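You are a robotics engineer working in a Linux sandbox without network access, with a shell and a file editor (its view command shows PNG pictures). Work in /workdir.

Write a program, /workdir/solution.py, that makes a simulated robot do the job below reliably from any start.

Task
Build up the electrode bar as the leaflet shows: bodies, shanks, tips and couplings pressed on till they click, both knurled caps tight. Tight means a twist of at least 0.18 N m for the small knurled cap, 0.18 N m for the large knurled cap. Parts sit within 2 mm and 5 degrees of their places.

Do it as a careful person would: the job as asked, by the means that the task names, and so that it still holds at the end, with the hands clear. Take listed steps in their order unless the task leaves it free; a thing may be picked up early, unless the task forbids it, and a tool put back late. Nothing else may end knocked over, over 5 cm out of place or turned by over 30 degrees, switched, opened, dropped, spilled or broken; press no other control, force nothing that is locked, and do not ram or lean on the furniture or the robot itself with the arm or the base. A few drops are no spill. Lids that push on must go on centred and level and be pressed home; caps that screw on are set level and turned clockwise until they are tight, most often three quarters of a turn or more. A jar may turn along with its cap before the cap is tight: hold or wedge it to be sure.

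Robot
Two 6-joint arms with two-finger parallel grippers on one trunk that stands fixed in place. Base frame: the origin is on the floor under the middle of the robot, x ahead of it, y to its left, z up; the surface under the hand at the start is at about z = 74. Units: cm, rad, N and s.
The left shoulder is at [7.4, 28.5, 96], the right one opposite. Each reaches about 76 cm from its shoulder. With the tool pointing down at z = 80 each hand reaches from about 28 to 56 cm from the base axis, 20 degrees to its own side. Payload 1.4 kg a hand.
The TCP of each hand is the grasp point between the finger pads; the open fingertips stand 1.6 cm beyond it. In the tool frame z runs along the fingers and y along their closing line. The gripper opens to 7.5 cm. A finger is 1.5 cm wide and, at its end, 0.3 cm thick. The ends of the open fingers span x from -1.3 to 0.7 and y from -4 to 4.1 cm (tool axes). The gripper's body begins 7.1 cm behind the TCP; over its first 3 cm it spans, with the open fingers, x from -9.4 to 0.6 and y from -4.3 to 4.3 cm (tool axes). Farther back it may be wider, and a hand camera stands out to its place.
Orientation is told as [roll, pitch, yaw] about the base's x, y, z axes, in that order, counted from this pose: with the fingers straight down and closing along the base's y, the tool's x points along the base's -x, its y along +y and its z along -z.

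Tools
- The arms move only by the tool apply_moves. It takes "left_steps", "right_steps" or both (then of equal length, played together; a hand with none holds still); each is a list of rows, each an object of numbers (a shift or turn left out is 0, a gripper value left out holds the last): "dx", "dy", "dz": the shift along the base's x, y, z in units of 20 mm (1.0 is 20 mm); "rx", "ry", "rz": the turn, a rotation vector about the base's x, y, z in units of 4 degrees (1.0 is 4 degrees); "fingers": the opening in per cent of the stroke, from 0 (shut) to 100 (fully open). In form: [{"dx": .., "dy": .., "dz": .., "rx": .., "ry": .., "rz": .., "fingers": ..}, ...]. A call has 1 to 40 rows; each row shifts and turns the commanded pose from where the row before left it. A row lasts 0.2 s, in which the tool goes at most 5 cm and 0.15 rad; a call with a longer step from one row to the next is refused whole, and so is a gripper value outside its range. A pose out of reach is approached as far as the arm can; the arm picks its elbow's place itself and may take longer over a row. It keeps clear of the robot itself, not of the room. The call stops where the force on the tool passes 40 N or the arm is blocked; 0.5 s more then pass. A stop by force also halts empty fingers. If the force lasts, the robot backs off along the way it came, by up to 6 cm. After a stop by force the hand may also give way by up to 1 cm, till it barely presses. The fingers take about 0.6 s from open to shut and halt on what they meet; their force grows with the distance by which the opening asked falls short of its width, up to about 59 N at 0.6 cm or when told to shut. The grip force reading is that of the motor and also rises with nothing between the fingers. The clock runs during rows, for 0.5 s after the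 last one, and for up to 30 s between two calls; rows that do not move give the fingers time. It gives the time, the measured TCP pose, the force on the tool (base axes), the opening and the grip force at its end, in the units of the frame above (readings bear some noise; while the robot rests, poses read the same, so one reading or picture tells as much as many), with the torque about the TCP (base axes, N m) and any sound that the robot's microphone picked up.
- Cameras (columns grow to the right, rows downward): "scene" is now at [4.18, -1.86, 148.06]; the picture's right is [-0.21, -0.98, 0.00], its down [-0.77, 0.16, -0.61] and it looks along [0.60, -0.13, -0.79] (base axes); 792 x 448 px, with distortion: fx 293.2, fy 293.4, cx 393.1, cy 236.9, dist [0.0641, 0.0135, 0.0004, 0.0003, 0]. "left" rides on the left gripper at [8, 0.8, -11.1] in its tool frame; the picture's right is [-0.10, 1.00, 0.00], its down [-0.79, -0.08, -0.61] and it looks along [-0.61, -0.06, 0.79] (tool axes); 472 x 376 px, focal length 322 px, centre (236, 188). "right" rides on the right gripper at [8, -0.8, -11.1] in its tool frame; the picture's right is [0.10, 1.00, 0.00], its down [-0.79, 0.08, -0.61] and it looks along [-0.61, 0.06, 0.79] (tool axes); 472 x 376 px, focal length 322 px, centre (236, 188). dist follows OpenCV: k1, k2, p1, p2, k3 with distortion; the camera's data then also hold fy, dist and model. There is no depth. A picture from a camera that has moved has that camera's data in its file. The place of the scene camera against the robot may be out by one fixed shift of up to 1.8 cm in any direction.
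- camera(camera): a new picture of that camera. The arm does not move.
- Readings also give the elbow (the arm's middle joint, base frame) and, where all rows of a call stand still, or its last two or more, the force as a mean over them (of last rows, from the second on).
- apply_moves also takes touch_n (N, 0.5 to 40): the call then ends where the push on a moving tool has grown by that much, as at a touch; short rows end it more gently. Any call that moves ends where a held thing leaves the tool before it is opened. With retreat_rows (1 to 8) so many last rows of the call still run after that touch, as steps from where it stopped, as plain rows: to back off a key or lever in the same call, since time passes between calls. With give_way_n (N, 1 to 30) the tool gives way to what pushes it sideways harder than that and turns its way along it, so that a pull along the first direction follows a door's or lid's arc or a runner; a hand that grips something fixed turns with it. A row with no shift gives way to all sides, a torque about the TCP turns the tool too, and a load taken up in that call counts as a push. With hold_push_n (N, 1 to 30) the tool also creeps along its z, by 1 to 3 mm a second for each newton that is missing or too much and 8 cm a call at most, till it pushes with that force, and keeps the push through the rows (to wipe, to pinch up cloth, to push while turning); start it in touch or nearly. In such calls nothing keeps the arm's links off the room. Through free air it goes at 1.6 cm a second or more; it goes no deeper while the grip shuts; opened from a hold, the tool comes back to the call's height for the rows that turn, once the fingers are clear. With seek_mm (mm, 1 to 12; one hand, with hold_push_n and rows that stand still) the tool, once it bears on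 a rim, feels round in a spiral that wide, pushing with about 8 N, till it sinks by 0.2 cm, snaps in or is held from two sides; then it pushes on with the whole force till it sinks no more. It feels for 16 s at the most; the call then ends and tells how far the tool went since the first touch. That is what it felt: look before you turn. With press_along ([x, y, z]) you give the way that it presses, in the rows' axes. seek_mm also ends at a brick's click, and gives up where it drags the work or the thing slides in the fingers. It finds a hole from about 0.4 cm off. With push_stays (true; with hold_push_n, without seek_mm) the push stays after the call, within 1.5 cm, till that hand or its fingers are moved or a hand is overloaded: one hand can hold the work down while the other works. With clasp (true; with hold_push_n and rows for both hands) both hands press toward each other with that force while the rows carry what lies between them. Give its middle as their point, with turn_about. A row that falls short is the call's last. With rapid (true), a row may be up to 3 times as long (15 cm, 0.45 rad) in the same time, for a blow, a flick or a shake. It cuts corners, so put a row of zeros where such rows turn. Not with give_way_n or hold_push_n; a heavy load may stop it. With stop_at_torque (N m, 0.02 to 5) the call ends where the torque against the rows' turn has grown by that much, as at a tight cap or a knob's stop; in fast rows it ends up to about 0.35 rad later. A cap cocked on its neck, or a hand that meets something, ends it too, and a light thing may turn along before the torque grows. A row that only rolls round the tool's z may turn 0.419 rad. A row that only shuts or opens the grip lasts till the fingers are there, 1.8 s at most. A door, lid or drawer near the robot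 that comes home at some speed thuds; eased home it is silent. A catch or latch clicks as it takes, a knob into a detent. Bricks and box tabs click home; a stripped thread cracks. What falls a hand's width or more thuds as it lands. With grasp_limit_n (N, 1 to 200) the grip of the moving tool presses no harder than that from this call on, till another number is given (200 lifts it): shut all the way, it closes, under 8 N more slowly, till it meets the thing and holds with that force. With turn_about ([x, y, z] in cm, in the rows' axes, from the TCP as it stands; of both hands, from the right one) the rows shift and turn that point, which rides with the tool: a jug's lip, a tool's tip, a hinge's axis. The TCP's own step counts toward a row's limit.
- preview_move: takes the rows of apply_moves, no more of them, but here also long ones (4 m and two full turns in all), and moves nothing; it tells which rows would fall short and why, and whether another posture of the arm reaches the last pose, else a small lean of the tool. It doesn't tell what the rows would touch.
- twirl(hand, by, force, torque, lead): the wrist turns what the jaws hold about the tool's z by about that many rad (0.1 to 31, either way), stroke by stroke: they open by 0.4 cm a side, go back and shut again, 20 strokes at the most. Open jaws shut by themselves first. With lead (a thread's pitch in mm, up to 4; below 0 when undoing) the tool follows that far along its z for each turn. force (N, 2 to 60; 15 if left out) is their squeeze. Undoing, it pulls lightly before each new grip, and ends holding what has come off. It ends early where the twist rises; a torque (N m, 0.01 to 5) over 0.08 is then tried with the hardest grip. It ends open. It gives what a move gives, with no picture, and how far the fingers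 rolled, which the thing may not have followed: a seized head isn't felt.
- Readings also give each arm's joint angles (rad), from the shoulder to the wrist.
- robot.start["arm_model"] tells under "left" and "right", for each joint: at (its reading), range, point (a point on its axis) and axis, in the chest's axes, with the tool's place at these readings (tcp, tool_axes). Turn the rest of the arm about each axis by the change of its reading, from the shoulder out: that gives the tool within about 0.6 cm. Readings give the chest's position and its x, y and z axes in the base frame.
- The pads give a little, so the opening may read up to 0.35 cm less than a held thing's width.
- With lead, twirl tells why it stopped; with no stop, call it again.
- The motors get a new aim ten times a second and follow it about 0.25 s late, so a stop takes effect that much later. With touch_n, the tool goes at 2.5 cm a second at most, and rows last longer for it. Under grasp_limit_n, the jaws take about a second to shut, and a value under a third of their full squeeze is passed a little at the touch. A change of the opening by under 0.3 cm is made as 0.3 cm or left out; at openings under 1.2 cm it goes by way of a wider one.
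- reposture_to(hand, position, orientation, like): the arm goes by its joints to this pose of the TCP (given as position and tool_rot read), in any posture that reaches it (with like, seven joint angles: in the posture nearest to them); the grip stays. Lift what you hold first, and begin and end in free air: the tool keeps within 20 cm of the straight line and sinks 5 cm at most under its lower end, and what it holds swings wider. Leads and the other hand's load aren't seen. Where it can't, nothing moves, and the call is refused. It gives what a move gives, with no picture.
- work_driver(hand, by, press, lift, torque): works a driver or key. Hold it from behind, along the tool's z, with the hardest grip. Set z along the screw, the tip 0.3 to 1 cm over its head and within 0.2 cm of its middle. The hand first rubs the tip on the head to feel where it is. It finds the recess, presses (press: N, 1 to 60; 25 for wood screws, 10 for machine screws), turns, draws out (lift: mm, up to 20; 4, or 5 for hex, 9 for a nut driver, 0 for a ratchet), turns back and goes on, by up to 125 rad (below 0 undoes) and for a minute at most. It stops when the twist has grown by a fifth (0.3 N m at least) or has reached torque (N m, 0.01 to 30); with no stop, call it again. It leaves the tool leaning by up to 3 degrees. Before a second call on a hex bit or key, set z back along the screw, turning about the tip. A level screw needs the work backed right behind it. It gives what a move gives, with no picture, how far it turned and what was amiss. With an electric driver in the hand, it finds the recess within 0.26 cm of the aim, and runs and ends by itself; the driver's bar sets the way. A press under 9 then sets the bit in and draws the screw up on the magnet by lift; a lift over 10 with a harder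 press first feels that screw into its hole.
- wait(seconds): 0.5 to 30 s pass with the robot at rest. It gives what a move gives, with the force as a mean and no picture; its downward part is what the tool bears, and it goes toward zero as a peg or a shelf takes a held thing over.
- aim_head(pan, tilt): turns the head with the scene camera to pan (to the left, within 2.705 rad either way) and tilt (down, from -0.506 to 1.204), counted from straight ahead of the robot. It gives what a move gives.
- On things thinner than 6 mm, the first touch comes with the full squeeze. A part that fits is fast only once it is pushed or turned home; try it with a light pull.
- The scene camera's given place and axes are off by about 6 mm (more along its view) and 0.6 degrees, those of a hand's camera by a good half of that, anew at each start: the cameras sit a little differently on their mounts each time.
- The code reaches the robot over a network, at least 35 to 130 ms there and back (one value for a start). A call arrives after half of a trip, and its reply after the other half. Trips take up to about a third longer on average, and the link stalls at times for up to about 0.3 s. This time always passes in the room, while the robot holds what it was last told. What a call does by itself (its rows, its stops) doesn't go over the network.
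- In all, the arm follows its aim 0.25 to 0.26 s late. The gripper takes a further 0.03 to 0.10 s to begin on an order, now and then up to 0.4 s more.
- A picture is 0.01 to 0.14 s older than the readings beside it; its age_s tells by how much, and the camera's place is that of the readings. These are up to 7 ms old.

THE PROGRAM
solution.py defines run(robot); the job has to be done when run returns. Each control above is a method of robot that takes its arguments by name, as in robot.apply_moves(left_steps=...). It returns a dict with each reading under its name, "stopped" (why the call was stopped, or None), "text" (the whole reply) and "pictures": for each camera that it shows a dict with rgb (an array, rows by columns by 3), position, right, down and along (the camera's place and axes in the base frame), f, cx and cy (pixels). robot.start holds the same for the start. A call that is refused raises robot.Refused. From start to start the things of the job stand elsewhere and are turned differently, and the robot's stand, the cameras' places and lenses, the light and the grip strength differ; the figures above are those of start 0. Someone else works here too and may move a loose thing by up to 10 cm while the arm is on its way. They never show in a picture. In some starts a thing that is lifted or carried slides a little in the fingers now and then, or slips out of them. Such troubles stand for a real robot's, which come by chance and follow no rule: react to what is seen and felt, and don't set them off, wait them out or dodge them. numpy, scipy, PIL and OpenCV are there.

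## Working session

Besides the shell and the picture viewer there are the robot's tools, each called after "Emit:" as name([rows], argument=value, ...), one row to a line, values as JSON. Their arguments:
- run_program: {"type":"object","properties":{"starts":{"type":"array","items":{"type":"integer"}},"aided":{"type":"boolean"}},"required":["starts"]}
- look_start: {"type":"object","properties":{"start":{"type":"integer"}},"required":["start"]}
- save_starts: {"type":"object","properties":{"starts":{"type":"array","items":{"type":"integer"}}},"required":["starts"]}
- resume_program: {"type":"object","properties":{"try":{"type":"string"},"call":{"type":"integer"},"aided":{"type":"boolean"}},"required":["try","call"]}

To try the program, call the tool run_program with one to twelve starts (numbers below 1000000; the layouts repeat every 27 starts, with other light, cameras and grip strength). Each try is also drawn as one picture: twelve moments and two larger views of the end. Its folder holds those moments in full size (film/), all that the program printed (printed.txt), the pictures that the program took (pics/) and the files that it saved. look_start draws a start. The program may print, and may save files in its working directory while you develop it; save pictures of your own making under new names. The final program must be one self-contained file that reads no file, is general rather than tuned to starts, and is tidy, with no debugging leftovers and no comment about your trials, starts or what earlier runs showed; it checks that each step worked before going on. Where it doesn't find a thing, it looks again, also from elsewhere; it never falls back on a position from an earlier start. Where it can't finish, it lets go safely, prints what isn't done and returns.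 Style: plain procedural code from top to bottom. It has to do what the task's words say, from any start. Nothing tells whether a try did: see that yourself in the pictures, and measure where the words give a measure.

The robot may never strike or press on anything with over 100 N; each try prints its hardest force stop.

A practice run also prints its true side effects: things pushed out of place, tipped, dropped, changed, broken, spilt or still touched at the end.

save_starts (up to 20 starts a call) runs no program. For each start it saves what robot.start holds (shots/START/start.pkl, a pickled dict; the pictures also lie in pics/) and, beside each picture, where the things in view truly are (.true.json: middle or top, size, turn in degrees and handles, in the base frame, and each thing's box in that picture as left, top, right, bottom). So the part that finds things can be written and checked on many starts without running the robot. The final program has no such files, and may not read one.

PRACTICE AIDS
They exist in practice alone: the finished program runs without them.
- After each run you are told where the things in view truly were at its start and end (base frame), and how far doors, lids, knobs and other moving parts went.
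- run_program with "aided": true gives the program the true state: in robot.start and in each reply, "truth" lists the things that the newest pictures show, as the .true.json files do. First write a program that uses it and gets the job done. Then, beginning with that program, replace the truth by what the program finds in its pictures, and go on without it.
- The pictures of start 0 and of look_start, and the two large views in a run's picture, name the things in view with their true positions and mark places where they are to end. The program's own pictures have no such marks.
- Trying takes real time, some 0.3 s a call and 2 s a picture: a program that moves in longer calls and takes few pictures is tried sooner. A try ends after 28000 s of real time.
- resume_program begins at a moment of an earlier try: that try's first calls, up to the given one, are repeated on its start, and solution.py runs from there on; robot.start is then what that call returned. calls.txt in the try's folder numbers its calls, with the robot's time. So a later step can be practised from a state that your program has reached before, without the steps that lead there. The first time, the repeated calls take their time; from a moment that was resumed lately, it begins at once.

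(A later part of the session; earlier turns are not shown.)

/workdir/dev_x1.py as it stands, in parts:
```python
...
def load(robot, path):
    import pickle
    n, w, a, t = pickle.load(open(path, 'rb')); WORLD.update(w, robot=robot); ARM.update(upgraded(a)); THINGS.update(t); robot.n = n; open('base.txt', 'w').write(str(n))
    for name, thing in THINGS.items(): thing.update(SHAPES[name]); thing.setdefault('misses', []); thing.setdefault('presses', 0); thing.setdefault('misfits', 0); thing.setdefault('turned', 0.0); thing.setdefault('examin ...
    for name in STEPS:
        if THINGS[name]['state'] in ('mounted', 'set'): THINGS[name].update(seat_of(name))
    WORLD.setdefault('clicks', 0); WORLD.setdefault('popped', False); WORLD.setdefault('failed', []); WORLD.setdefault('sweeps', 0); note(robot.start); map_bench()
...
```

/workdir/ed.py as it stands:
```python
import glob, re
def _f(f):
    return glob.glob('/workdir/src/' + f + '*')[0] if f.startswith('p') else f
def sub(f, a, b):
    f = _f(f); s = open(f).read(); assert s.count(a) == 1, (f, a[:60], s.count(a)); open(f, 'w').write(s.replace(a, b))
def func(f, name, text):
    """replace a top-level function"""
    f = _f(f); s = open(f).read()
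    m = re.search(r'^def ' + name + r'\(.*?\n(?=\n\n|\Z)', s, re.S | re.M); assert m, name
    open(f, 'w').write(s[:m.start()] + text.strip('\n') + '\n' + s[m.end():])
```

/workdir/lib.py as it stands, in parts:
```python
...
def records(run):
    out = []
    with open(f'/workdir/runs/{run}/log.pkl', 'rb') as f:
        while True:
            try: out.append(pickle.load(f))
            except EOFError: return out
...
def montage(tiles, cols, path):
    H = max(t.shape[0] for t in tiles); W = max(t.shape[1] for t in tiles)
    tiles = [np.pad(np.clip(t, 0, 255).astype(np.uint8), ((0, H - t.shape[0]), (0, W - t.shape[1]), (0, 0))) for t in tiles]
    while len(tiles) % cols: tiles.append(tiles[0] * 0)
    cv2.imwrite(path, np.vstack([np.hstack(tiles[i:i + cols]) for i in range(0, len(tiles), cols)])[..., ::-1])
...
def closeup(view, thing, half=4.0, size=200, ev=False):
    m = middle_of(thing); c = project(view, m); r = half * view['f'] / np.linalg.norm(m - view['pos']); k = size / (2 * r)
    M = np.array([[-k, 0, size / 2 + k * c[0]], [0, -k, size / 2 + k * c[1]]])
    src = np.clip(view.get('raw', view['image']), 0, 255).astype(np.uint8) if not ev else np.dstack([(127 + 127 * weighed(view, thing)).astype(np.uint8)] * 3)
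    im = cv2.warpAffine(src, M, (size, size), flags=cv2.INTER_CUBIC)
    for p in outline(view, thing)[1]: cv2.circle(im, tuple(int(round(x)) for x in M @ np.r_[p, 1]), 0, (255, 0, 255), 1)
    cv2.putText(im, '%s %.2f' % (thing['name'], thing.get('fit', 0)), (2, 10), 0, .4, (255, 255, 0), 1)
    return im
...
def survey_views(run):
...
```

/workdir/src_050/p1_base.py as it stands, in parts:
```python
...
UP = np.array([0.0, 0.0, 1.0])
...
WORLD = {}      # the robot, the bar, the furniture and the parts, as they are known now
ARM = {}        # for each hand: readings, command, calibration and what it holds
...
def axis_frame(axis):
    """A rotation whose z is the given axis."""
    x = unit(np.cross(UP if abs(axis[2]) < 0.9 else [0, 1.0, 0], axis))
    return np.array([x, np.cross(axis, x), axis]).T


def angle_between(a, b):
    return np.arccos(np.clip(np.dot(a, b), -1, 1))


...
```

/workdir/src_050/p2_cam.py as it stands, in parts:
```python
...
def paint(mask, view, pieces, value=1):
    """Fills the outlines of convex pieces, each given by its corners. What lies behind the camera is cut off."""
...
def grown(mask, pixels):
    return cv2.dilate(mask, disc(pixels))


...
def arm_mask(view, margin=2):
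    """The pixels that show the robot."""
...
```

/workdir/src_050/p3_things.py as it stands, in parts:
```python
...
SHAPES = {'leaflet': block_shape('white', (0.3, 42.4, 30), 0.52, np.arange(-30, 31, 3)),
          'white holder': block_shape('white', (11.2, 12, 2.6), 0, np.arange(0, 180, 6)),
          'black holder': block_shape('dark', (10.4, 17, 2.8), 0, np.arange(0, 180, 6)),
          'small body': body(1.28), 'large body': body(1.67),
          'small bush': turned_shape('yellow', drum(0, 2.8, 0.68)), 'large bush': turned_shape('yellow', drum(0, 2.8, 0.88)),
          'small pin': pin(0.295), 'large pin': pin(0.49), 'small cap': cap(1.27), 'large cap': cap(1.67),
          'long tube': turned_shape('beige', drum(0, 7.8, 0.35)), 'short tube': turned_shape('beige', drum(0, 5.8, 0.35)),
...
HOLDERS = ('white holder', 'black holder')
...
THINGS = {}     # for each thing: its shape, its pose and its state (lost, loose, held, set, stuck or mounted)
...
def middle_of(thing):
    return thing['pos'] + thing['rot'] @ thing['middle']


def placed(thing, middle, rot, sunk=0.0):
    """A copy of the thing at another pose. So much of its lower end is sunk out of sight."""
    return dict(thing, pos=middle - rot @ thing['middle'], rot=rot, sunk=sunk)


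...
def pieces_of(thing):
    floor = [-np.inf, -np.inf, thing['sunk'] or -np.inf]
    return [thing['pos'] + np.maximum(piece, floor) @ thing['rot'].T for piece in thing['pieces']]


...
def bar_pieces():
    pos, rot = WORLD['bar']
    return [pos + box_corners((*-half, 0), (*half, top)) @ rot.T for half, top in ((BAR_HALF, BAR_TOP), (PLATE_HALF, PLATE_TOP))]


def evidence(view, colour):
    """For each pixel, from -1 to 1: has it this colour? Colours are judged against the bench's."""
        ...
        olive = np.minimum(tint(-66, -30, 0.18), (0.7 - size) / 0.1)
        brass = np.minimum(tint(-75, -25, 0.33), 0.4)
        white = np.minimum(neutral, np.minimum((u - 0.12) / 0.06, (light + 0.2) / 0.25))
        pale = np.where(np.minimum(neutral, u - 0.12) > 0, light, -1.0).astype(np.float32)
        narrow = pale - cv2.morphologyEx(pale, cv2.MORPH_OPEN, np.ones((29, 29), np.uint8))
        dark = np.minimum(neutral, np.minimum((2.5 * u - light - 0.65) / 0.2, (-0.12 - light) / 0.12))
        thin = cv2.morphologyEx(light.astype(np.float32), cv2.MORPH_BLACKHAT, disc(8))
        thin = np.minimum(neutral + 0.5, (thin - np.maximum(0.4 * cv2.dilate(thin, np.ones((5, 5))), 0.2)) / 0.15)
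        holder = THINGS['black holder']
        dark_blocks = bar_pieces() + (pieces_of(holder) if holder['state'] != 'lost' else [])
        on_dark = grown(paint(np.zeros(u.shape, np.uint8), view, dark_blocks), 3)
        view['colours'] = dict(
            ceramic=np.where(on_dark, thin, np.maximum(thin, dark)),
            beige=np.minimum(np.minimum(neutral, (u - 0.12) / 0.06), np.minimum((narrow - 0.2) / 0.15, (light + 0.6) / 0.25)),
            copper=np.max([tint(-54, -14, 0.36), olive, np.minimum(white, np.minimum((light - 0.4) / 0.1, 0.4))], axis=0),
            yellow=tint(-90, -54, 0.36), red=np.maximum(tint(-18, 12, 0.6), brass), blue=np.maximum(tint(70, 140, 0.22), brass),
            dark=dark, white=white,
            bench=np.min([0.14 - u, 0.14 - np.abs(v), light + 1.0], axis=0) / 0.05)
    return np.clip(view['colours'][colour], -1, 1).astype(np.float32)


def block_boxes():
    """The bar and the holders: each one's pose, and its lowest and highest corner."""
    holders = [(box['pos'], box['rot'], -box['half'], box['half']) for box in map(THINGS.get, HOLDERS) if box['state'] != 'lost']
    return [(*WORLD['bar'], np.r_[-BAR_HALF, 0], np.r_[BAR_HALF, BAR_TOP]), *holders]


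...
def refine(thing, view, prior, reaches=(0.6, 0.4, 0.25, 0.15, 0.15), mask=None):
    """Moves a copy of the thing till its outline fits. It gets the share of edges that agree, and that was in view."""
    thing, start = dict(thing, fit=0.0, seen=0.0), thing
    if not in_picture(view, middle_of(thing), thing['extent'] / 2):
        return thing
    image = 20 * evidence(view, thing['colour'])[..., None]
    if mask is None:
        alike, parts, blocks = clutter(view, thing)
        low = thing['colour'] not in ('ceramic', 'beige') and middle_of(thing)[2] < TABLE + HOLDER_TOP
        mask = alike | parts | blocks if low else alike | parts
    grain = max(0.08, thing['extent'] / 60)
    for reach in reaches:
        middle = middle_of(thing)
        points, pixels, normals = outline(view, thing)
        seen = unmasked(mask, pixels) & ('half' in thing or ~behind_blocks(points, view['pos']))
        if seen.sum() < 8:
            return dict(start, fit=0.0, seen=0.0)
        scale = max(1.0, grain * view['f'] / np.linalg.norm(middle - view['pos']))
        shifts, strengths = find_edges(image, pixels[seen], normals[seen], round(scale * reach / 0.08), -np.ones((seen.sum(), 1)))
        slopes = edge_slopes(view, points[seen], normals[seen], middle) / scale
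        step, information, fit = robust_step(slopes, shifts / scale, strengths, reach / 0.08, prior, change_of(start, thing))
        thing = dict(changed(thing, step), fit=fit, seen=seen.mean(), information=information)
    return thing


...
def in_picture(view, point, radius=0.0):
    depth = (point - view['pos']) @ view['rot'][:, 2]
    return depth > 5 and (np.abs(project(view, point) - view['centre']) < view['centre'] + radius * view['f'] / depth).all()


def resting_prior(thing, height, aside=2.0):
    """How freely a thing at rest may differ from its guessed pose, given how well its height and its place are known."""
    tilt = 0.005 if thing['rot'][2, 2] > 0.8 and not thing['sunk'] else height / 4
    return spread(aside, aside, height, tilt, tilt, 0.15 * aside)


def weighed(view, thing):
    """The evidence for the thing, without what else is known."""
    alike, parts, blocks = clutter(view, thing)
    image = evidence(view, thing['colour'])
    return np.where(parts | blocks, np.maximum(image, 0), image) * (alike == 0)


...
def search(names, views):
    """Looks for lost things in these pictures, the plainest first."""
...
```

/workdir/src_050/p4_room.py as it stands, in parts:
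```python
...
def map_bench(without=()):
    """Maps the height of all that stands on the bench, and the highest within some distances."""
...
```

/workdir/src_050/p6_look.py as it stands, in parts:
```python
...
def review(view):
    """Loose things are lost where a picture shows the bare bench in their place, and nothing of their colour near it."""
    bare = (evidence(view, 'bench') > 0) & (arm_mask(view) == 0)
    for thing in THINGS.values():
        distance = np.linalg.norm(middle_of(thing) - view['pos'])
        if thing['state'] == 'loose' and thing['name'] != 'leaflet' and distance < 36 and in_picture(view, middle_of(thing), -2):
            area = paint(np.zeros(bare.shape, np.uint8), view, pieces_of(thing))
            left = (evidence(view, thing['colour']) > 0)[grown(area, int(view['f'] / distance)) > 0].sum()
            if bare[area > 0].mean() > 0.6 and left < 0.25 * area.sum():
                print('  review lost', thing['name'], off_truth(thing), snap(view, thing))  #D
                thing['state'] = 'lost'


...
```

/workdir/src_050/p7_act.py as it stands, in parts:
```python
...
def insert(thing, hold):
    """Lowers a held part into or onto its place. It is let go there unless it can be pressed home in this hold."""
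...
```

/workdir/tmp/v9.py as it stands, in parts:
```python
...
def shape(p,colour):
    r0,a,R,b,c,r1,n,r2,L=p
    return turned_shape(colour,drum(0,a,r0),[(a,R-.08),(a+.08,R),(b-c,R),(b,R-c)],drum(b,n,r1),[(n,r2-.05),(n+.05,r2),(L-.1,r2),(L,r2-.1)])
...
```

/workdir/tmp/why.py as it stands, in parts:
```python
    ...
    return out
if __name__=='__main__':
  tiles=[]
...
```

View /workdir/tmp/m.png

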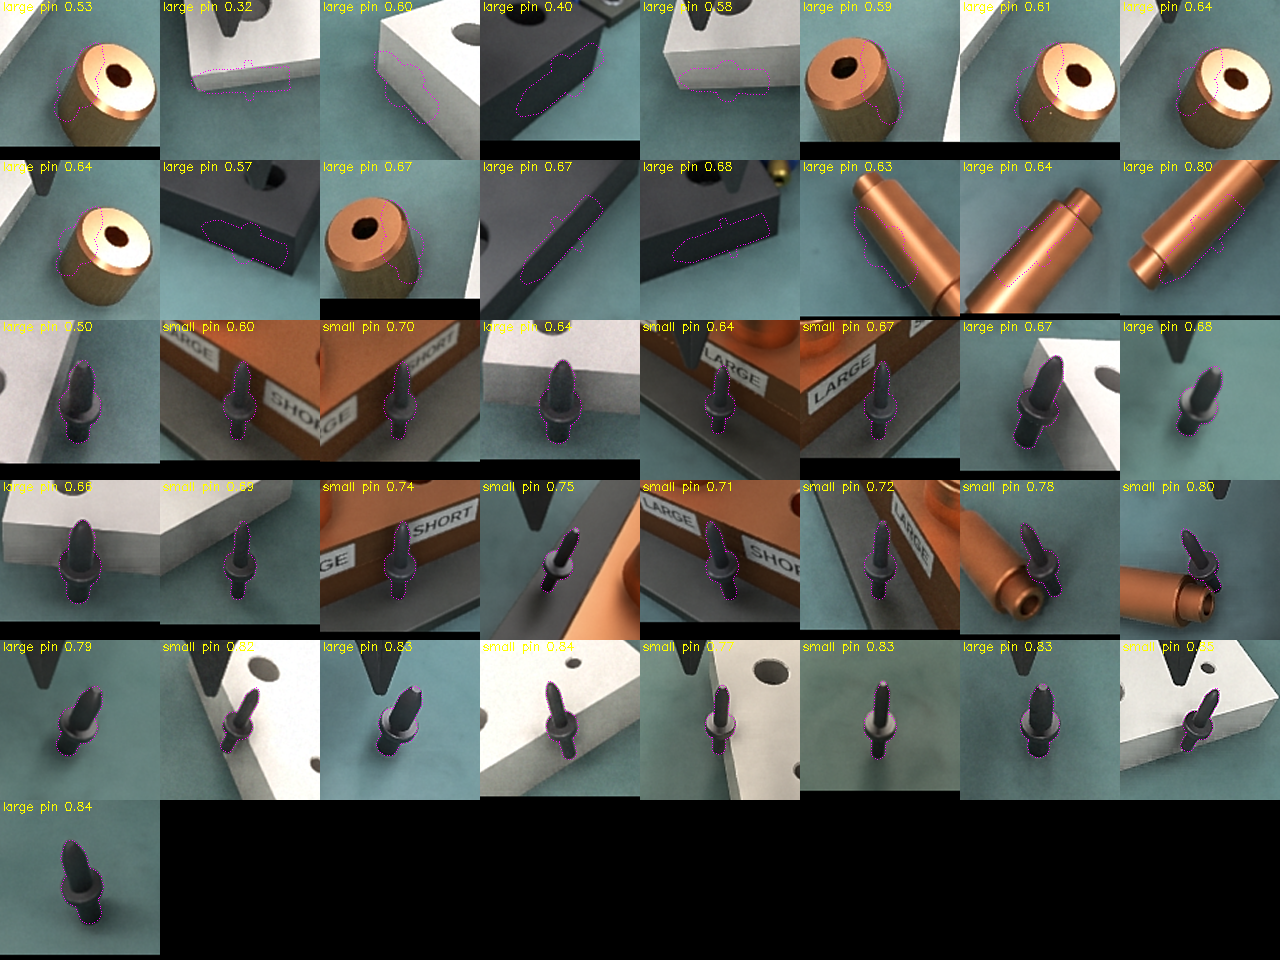

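```bash
cd /workdir && cat > tmp/pin4.py <<'E'
import sys,re; sys.path.insert(0,'/workdir')
from lib import *
def tones_of(view):
    log = np.log(view['image'] + 10)
    tones = np.stack([log[..., 0] - log[..., 1], log[..., 2] - log[..., 1], log[..., 1]], -1)
    grey = np.median(tones[arm_mask(view) > 0], axis=0)
    bench = (tones[..., 0] < grey[0] - 0.14) & (np.abs(tones[..., 1] - grey[1]) < 0.16) & (tones[..., 2] > 4.1)
    return tones - (np.median(tones[bench], axis=0) if bench.sum() > 2000 else [-0.24, 0, 4.85])
P=[];H=[]
for run,n,good,fit,seen,view,th,w,a,t in pickle.load(open('tmp/pins.pkl','rb')):
    WORLD.update(w); ARM.update(a); THINGS.update(t)
    T=tones_of(view); z=np.zeros(view['image'].shape[:2],np.uint8)
    if good:
        r=refine(th,view,resting_prior(th,0.2,0.3)); area=cv2.erode(paint(z.copy(),view,pieces_of(r)),np.ones((3,3)))>0
        P.append(np.r_[np.percentile(T[area][:,2],[10,50,90]),np.median(T[area][:,:2],0)])
    h=THINGS['white holder']; box=pieces_of(h)[0]; top=box[box[:,2]>box[:,2].mean()]
    side=cv2.erode(paint(z.copy(),view,[box]),np.ones((5,5)))&~grown(paint(z.copy(),view,[np.vstack([top,top+.01])]),3)&~arm_mask(view,8)
    if side.sum()>500 and good: H.append(np.r_[np.percentile(T[side>0][:,2],[10,50,90]),np.median(T[side>0][:,:2],0)])
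print(len(P),np.percentile(P,[5,25,50,75,95],axis=0)); print(len(H),np.percentile(H,[5,25,50,75,95],axis=0))
views,truth=survey_views('051_start23')
th=placed(THINGS['large pin'],np.array([47.8,-9.1,74.9]),axis_frame(np.array([0,np.sin(1.38),np.cos(1.38)])))
for v in views:
    if v['n'] in (48,52,56,73,79):
        r=refine(th,v,resting_prior(th,0.15)); T=tones_of(v); area=cv2.erode(paint(z.copy(),v,pieces_of(r)),np.ones((3,3)))>0
        print(v['n'],r['fit'],r['seen'],np.percentile(T[area][:,2],[10,50,90]),np.median(T[area][:,:2],0))
E
python3 tmp/pin4.py
```

```text
93 [[-1.35 -1.02 -0.68  0.12  0.01]
 [-1.19 -0.91 -0.63  0.14  0.02]
 [-1.12 -0.86 -0.56  0.17  0.02]
 [-1.06 -0.82 -0.47  0.2   0.02]
 [-0.98 -0.77 -0.09  0.24  0.03]]
48 [[-0.67 -0.21 -0.06  0.19 -0.04]
 [-0.28 -0.06  0.05  0.21 -0.03]
 [-0.17 -0.01  0.09  0.22 -0.03]
 [-0.05  0.08  0.18  0.23 -0.02]
 [ 0.09  0.21  0.3   0.24 -0.01]]
48 0.22388059701492538 1.0 [-1.11 -0.83 -0.4 ] [0.19 0.01]
52 0.29411764705882354 1.0 [-1.15 -0.75 -0.23] [0.22 0.02]
56 0.4 0.8333333333333334 [-1.   -0.59 -0.07] [0.25 0.01]
73 0.45614035087719296 1.0 [-1.1  -0.67 -0.03] [0.23 0.01]
79 0.48936170212765956 0.8867924528301887 [-1.09 -0.63  0.04] [0.23 0.01]
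```

```bash
cd /workdir && python3 - <<'E'
from ed import *
sub('p3',"""        holder = THINGS['black holder']
        dark_blocks = bar_pieces() + (pieces_of(holder) if holder['state'] != 'lost' else [])
        on_dark = grown(paint(np.zeros(u.shape, np.uint8), view, dark_blocks), 3)
        view['colours'] = dict(
            ceramic=np.where(on_dark, thin, np.maximum(thin, dark)),
""","""        holders = [pieces_of(THINGS[name]) * (THINGS[name]['state'] != 'lost') for name in HOLDERS]
        on_white, on_dark = (grown(paint(np.zeros(u.shape, np.uint8), view, pieces), 3)
                             for pieces in (holders[0], holders[1] + bar_pieces()))
        ceramic = np.where(on_dark, thin, np.maximum(thin, dark))
        view['colours'] = dict(
            ceramic=np.where(on_white, np.minimum(ceramic, (-0.4 - light) / 0.12), ceramic),
""")
E
cat > tmp/pv.py <<'E'
import sys,time; sys.path.insert(0,'/workdir')
from lib import *
run=sys.argv[1]
views,truth=survey_views(run)
THINGS['large pin']['state']='lost'
th=placed(THINGS['large pin'],np.array([47.8,-9.1,74.9]),axis_frame(np.array([0,np.sin(1.38),np.cos(1.38)])))
tiles=[]
for v in views:
    if in_picture(v,middle_of(th),-1) and v['name']=='right':
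        f=refine(th,v,resting_prior(th,0.15)); print(v['n'],v['name'],'%.0f'%np.linalg.norm(v['pos']-middle_of(th)),f['fit'],f['seen'],middle_of(f))
        tiles+=[closeup(v,f,5,300),closeup(v,f,5,300,True)]
montage(tiles[:24],4,'tmp/m.png')
E
python3 tmp/pv.py 051_start23
```

```text
48 right 34 0.2835820895522388 1.0 [47.69 -9.17 74.9 ]
52 right 28 0.32941176470588235 1.0 [47.86 -9.06 74.9 ]
56 right 32 0.42 0.8333333333333334 [47.9  -8.94 74.9 ]
60 right 32 0.45714285714285713 0.6481481481481481 [47.74 -8.78 74.9 ]
73 right 39 0.49122807017543857 1.0 [47.64 -8.76 74.91]
79 right 39 0.4375 0.9056603773584906 [47.58 -9.04 74.9 ]
```

View /workdir/tmp/m.png

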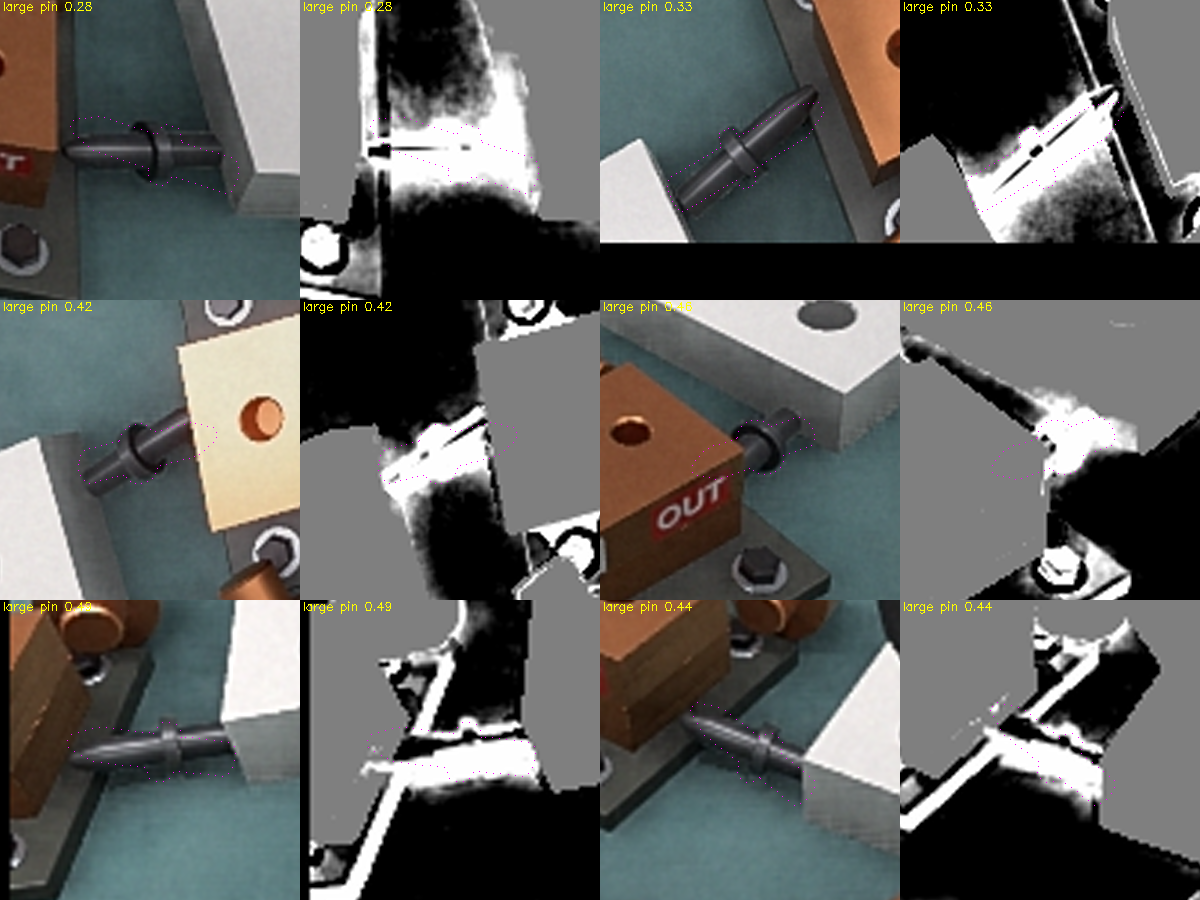

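```bash
cd /workdir && cat > tmp/pin5.py <<'E'
import sys,re; sys.path.insert(0,'/workdir')
from lib import *
exec(open('tmp/pin4.py').read().split('P=[]')[0].split('import *')[1])
tiles=[]
def add(v,th):
    T=tones_of(v); z=dict(th,fit=0)
    tiles.append(closeup(v,z,4,200))
    for img in (T[...,0]*800+20, (T[...,2]+1.4)*150):
        tiles.append(closeup(dict(v,raw=np.dstack([img]*3)),z,4,200))
for run,ns in (('051_start23',(48,52,73)),('051_start50',None)):
    views,truth=survey_views(run)
    th=placed(THINGS['large pin'],np.array([47.8,-9.1,74.9]),axis_frame(np.array([0,np.sin(1.38),np.cos(1.38)])))
    for v in [v for v in views if (v['n'] in ns if ns else v['name']=='right' and in_picture(v,middle_of(th),-2))][:3]: add(v,th)
for run,n,good,fit,seen,view,th,w,a,t in pickle.load(open('tmp/pins.pkl','rb')):
    if (run[4:],n) in (('start86',301),('start41',340),('start24',324),('start59',304),('start95',284),('start56',339)):
        WORLD.update(w); ARM.update(a); THINGS.update(t); add(view,th)
montage(tiles,6,'tmp/m.png')
E
python3 tmp/pin5.py
```

```text
(no output)
```

View /workdir/tmp/m.png

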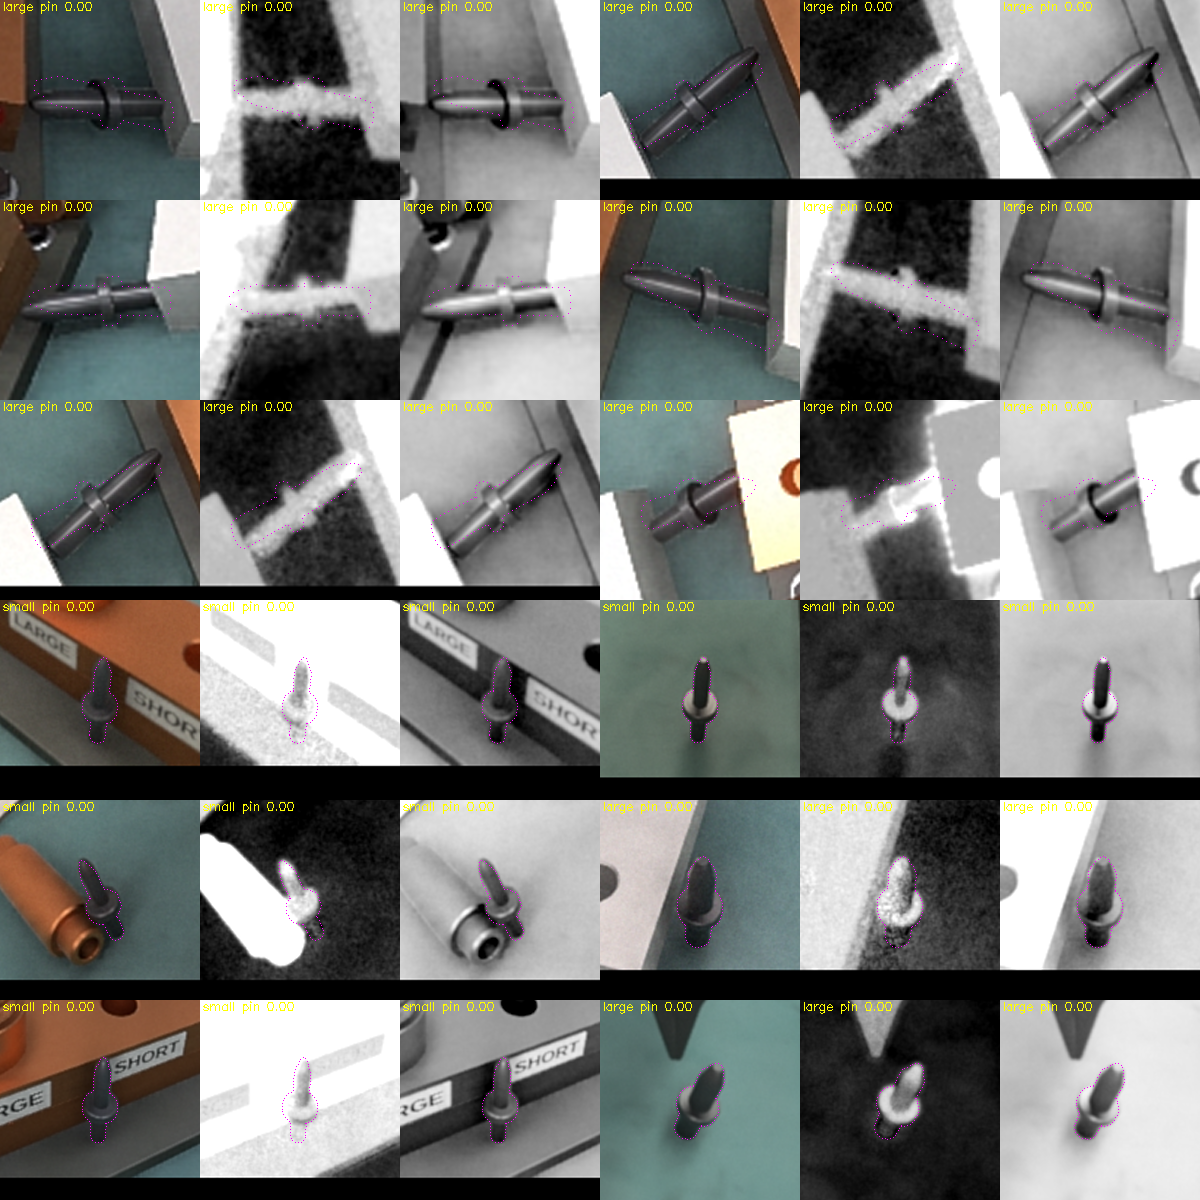

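```bash
cd /workdir && cat > tmp/pin6.py <<'E'
import sys,re; sys.path.insert(0,'/workdir')
from lib import *
exec(open('tmp/pin4.py').read().split('P=[]')[0].split('import *')[1])
P=[];B=[];L=[]
def bench_px(view,T,extra):
    z=arm_mask(view,8)|grown(paint(np.zeros(T.shape[:2],np.uint8),view,bar_pieces()+extra+[p for t in THINGS.values() if t['state']!='lost' for p in pieces_of(t)]),5)
    near=grown(paint(np.zeros(T.shape[:2],np.uint8),view,extra),30)
    return T[(z==0)&(near>0)]
for run,n,good,fit,seen,view,th,w,a,t in pickle.load(open('tmp/pins.pkl','rb')):
    WORLD.update(w); ARM.update(a); THINGS.update(t)
    T=tones_of(view); z=np.zeros(view['image'].shape[:2],np.uint8)
    r=refine(th,view,resting_prior(th,0.2,0.3))
    if good:
        area=cv2.erode(paint(z.copy(),view,pieces_of(r)),np.ones((3,3)))>0; P.append(T[area])
    B.append(bench_px(view,T,pieces_of(r)))
ub=np.arange(-0.06,0.32,0.03); lb=np.arange(-1.6,0.5,0.15)
for X in (np.vstack(P),np.vstack(B)):
    H=np.histogram2d(X[:,2],X[:,0],[lb,ub])[0]
    print('      ',' '.join('%5.2f'%u for u in ub[:-1]))
    for l,row in zip(lb,H): print('%5.2f '%l,' '.join('%5d'%x for x in row/10))
E
python3 tmp/pin6.py
```

```text
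       -0.06 -0.03  0.00  0.03  0.06  0.09  0.12  0.15  0.18  0.21  0.24  0.27
-1.60      0     0     0     0     0     0     0     2     3     6     6     4
-1.45      1     4     6    10     7     6     8    11    13    13    15     9
-1.30      7    18    45    92    81    53    49    54    45    34    25    12
-1.15     10    33   104   205   214   187   162   126   102    86    60    29
-1.00     11    39    81   147   221   331   332   234   171   179   170    57
-0.85      5    22    51    67    82   135   235   307   307   319   368   114
-0.70      0     5    20    28    32    36    53    88   171   277   275    81
-0.55      0     0     3     8     9    10    12    25    58   143   153    36
-0.40      0     0     0     2     2     3     3     5    19    62    65    12
-0.25      0     0     0     0     0     0     0     2     7    37    40     5
-0.10      0     0     0     0     0     0     0     0     2    23    30     0
 0.05      0     0     0     0     0     0     0     0     1    20    15     0
 0.20      0     0     0     0     0     0     0     0     0     4     0     0
 0.35      0     0     0     0     0     0     0     0     0     0     0     0
       -0.06 -0.03  0.00  0.03  0.06  0.09  0.12  0.15  0.18  0.21  0.24  0.27
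-1.60      0     0     0     0     0     0     0     0     0     0     0     0
-1.45      0     0     0     0     0     0     0     0     0     0     0     0
-1.30      0     0     0     0     0     0     0     0     0     0     0     0
-1.15      0     0     1     0     0     0     0     0     0     0     0     0
-1.00      0     0     0     0     0     0     0     0     0     0     0     1
-0.85      0     0     0     3     1     0     0     0     0     0     0     0
-0.70      0     4    23    20     8     2     0     0     0     0     0     0
-0.55      4    64   198   171    46     3     3     1     1     1     0     2
-0.40    136   681  1275   757   426    28     0     1     1     2     3     3
-0.25    702  4620  6322  2265   825    16     1     0     0     1     2     2
-0.10   1495  9782 11047  2019   180     0     0     0     1     0     1    22
 0.05    290  1431  1481   323    57    35    18     0     0     2     0    72
 0.20      0     0     0     0     0    11     0     0     0     0     2    64
 0.35      0     0     0     0     0     0     0     0     0     0     2     0
```

```bash
cd /workdir && cat > tmp/mkp.py <<'E'
# packs the survey views and pin truths of all dev runs
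import sys; sys.path.insert(0,'/workdir')
from lib import *
os.makedirs('tmp/sv',exist_ok=True)
for d in sorted(glob.glob('runs/04[7-9]_start*')+glob.glob('runs/05*_start*')):
    run=os.path.basename(d)
    if not os.path.exists(d+'/state_survey.pkl') or os.path.exists(f'tmp/sv/{run}.pkl'): continue
    views,truth=survey_views(run)
    n=views[-1]['n']
    T={}
    for name,k,r in records(run)[:n+1]:
        for t in r.get('truth') or []: T[t['name']]=t
    for v in views: v.pop('colours',None); v['image']=None
    pickle.dump((views,T,dict(WORLD,robot=None,heights=None),dict(ARM),dict(THINGS)),open(f'tmp/sv/{run}.pkl','wb'))
E
python3 tmp/mkp.py; ls tmp/sv | wc -l; cat > tmp/pt.py <<'E'
import sys,time; sys.path.insert(0,'/workdir')
from lib import *
from multiprocessing import Pool
cv2.setNumThreads(1)
def load_sv(f):
    views,T,w,a,t=pickle.load(open(f,'rb')); WORLD.update(w); ARM.update(a); THINGS.update(t)
    for v in views: v['image']=cv2.GaussianBlur(v['raw'].astype(np.float32),(0,0),0.6)
    for name,x in THINGS.items():
        x.update(SHAPES[name]); x.setdefault('closing',np.zeros(3))
        if x['colour'] in ('ceramic','beige','red','blue'): x.update(state='lost',upset=UPSET,misses=[],sunk=0.0)
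    map_bench(); return views,T
UPSET='-u' in sys.argv
def one(f):
    views,T=load_sv(f); t0=time.time()
    search(['small pin','large pin'],views); out=[]; bad=False
    for name in ('small pin','large pin'):
        th=THINGS[name]; tr=T.get(name.replace(' ',' ceramic '))
        if th['state']=='lost': out.append('LOST'+('' if tr else '(unseen)')); bad=True; continue
        e=np.linalg.norm((middle_of(th)-tr['centre'])[:2]) if tr else 99; tl=np.degrees(angle_between(th['rot'][:,2],UP))
        wrong=e>1.2 or abs(tl-tr['tilt'])>15
        out.append('%s e%.1f t%.0f fit %.2f seen %.2f m%.1f'%('WRONG'*int(wrong),e,tl,th['fit'],th['seen'],th['merit'])); bad|=wrong
    return os.path.basename(f)[:-4],bad,out,time.time()-t0,[THINGS[n].get('fit') or 0 for n in ('small pin','large pin')]
if __name__=='__main__':
    files=[f for f in sorted(glob.glob('tmp/sv/*.pkl')) if not [a for a in sys.argv[1:] if a[0]!='-'] or any(a in f for a in sys.argv[1:])]
    R=Pool(2).map(one,files,1)
    for r in R:
        if r[1] or '-v' in sys.argv: print(r[0],r[2],'%.0fs'%r[3])
    print(len(R),'bad',sum(r[1] for r in R),'time %.1f'%np.mean([r[3] for r in R]),'fits',np.percentile([r[4] for r in R],[10,50,90],axis=0).T.ravel())
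E
cp src/p3_things.py tmp/p3_white.py; cp src_050/p3_things.py src/; time python3 tmp/pt.py; cp tmp/p3_white.py src/p3_things.py
```

```text
44
047_start62 ['LOST', ' e0.2 t0 fit 0.99 seen 1.00 m3.0'] 10s
051_start23 [' e0.3 t0 fit 0.98 seen 1.00 m3.1', 'WRONG e7.6 t0 fit 0.66 seen 0.40 m0.7'] 9s
051_start50 [' e0.4 t0 fit 0.97 seen 1.00 m2.9', 'WRONG e7.7 t0 fit 0.58 seen 0.43 m0.3'] 11s
44 bad 3 time 4.8 fits [0.76 0.97 0.99 0.77 0.95 0.98]
real	1m48.683s
user	3m31.607s
sys	0m2.047s
```

```bash
cd /workdir && python3 - <<'E'
from ed import *
sub('p3',"""        ceramic = np.where(on_dark, thin, np.maximum(thin, dark))
        view['colours'] = dict(
            ceramic=np.where(on_white, np.minimum(ceramic, (-0.4 - light) / 0.12), ceramic),
""","""        no_shadow = (np.hypot(np.maximum(u, 0) / 0.135, np.minimum(light, 0) / 0.8) - 1) / 0.25
        slate = np.min([neutral, no_shadow, (0.2 - 0.6 * (on_white > 0) - light) / 0.12], axis=0)
        view['colours'] = dict(
            ceramic=np.where(on_dark, thin, np.maximum(slate, np.minimum(thin, slate + 1))),
""")
E
python3 tmp/pv.py 051_start23; python3 tmp/pt.py
```

```text
48 right 34 0.4307692307692308 1.0 [47.47 -9.18 74.89]
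52 right 28 0.4235294117647059 1.0 [47.89 -9.08 74.89]
56 right 32 0.42 0.8333333333333334 [47.87 -9.   74.9 ]
60 right 32 0.45714285714285713 0.6481481481481481 [47.79 -8.83 74.91]
73 right 39 0.4107142857142857 1.0 [47.68 -8.75 74.9 ]
79 right 39 0.4791666666666667 0.9056603773584906 [47.59 -9.04 74.9 ]
047_start62 ['LOST', ' e0.2 t0 fit 0.91 seen 1.00 m2.4'] 10s
051_start23 [' e0.3 t0 fit 0.85 seen 1.00 m2.5', 'LOST'] 11s
051_start50 [' e0.4 t0 fit 0.81 seen 1.00 m2.2', 'WRONG e9.3 t0 fit 0.59 seen 0.47 m0.6'] 10s
44 bad 3 time 6.0 fits [0.66 0.83 0.94 0.67 0.82 0.93]
```

View /workdir/tmp/m.png

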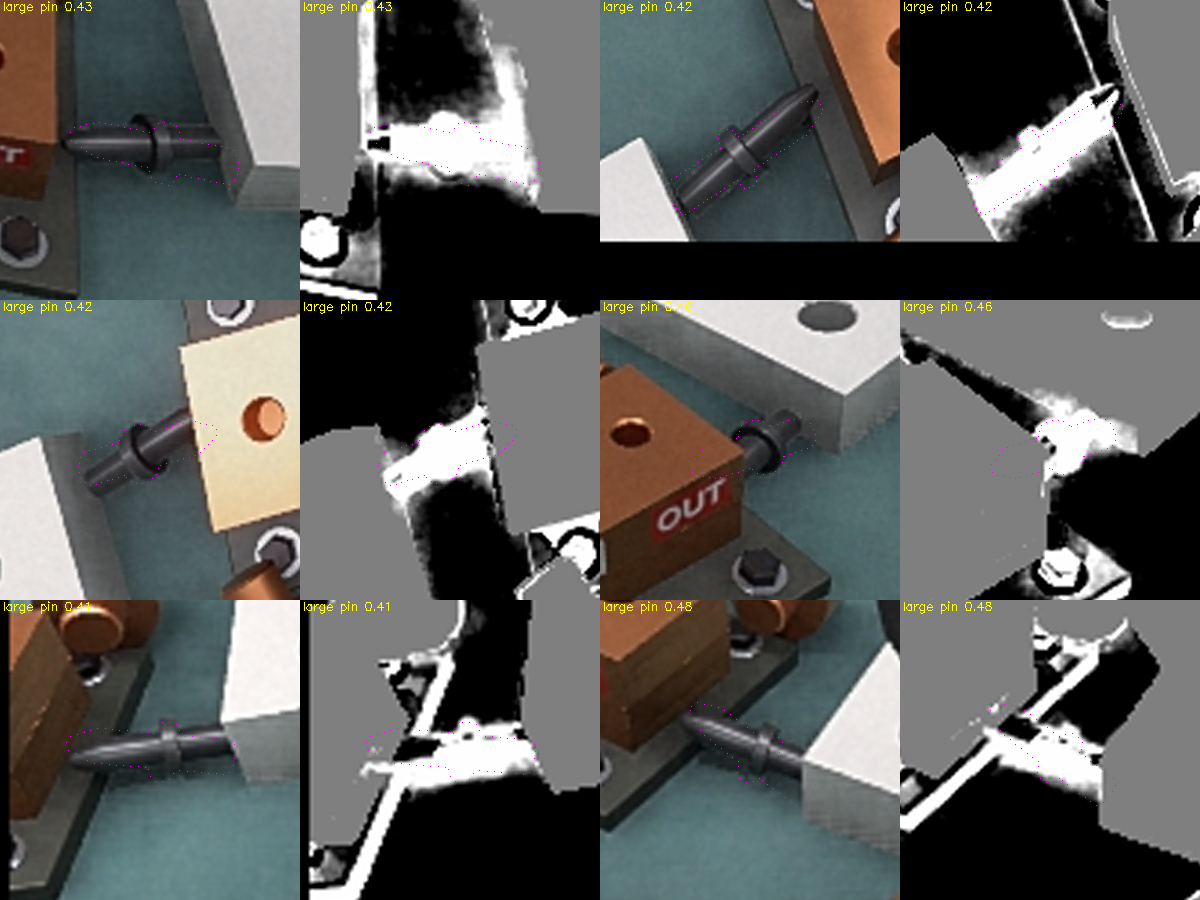

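```bash
cd /workdir && python3 - <<'E'
from ed import *
sub('p3',"""        no_shadow = (np.hypot(np.maximum(u, 0) / 0.135, np.minimum(light, 0) / 0.8) - 1) / 0.25
        slate = np.min([neutral, no_shadow, (0.2 - 0.6 * (on_white > 0) - light) / 0.12], axis=0)
        view['colours'] = dict(
            ceramic=np.where(on_dark, thin, np.maximum(slate, np.minimum(thin, slate + 1))),
""","""        dim = np.where(on_white, -0.4 - light, 0.3 - light) / 0.12
        view['colours'] = dict(
            ceramic=np.where(on_dark, thin, np.minimum(np.maximum(thin, dark), dim)),
            slate=np.where(on_dark, thin, np.min([neutral, (u - 0.11) / 0.06, dim], axis=0)),
""")
sub('p3',"""def block_boxes():""",'''def colour_of(thing):
    """A lying pin is told from its own deep shadow by its hue alone."""
    return 'slate' if thing['colour'] == 'ceramic' and abs(thing['rot'][2, 2]) < 0.5 else thing['colour']


def block_boxes():''')
sub('p3',"image = 20 * evidence(view, thing['colour'])[..., None]","image = 20 * evidence(view, colour_of(thing))[..., None]")
sub('p3',"image = evidence(view, thing['colour'])\n","image = evidence(view, colour_of(thing))\n")
sub('p6',"left = (evidence(view, thing['colour']) > 0)","left = (evidence(view, colour_of(thing)) > 0)")
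E
python3 tmp/pv.py 051_start23;python3 tmp/pv.py 051_start50
```

```text
48 right 34 0.6206896551724138 0.90625 [47.75 -9.28 74.9 ]
52 right 28 0.8604651162790697 1.0 [47.78 -8.95 74.91]
56 right 32 0.4897959183673469 0.8166666666666667 [48.03 -8.93 74.9 ]
60 right 32 0.42857142857142855 0.6730769230769231 [48.01 -9.04 74.9 ]
73 right 39 0.43636363636363634 0.9016393442622951 [47.9  -8.85 74.9 ]
79 right 39 0.5106382978723404 0.8867924528301887 [47.76 -8.87 74.9 ]
48 right 33 0.65625 0.8648648648648649 [48.02 -9.17 74.9 ]
52 right 28 0.8452380952380952 1.0 [47.9  -8.84 74.9 ]
56 right 32 0.38636363636363635 0.7333333333333333 [48.09 -9.09 74.9 ]
60 right 33 0.5333333333333333 0.5660377358490566 [47.83 -9.18 74.9 ]
73 right 42 0.325 0.8333333333333334 [47.93 -8.48 74.9 ]
76 right 41 0.0 0.0 [47.8 -9.1 74.9]
```

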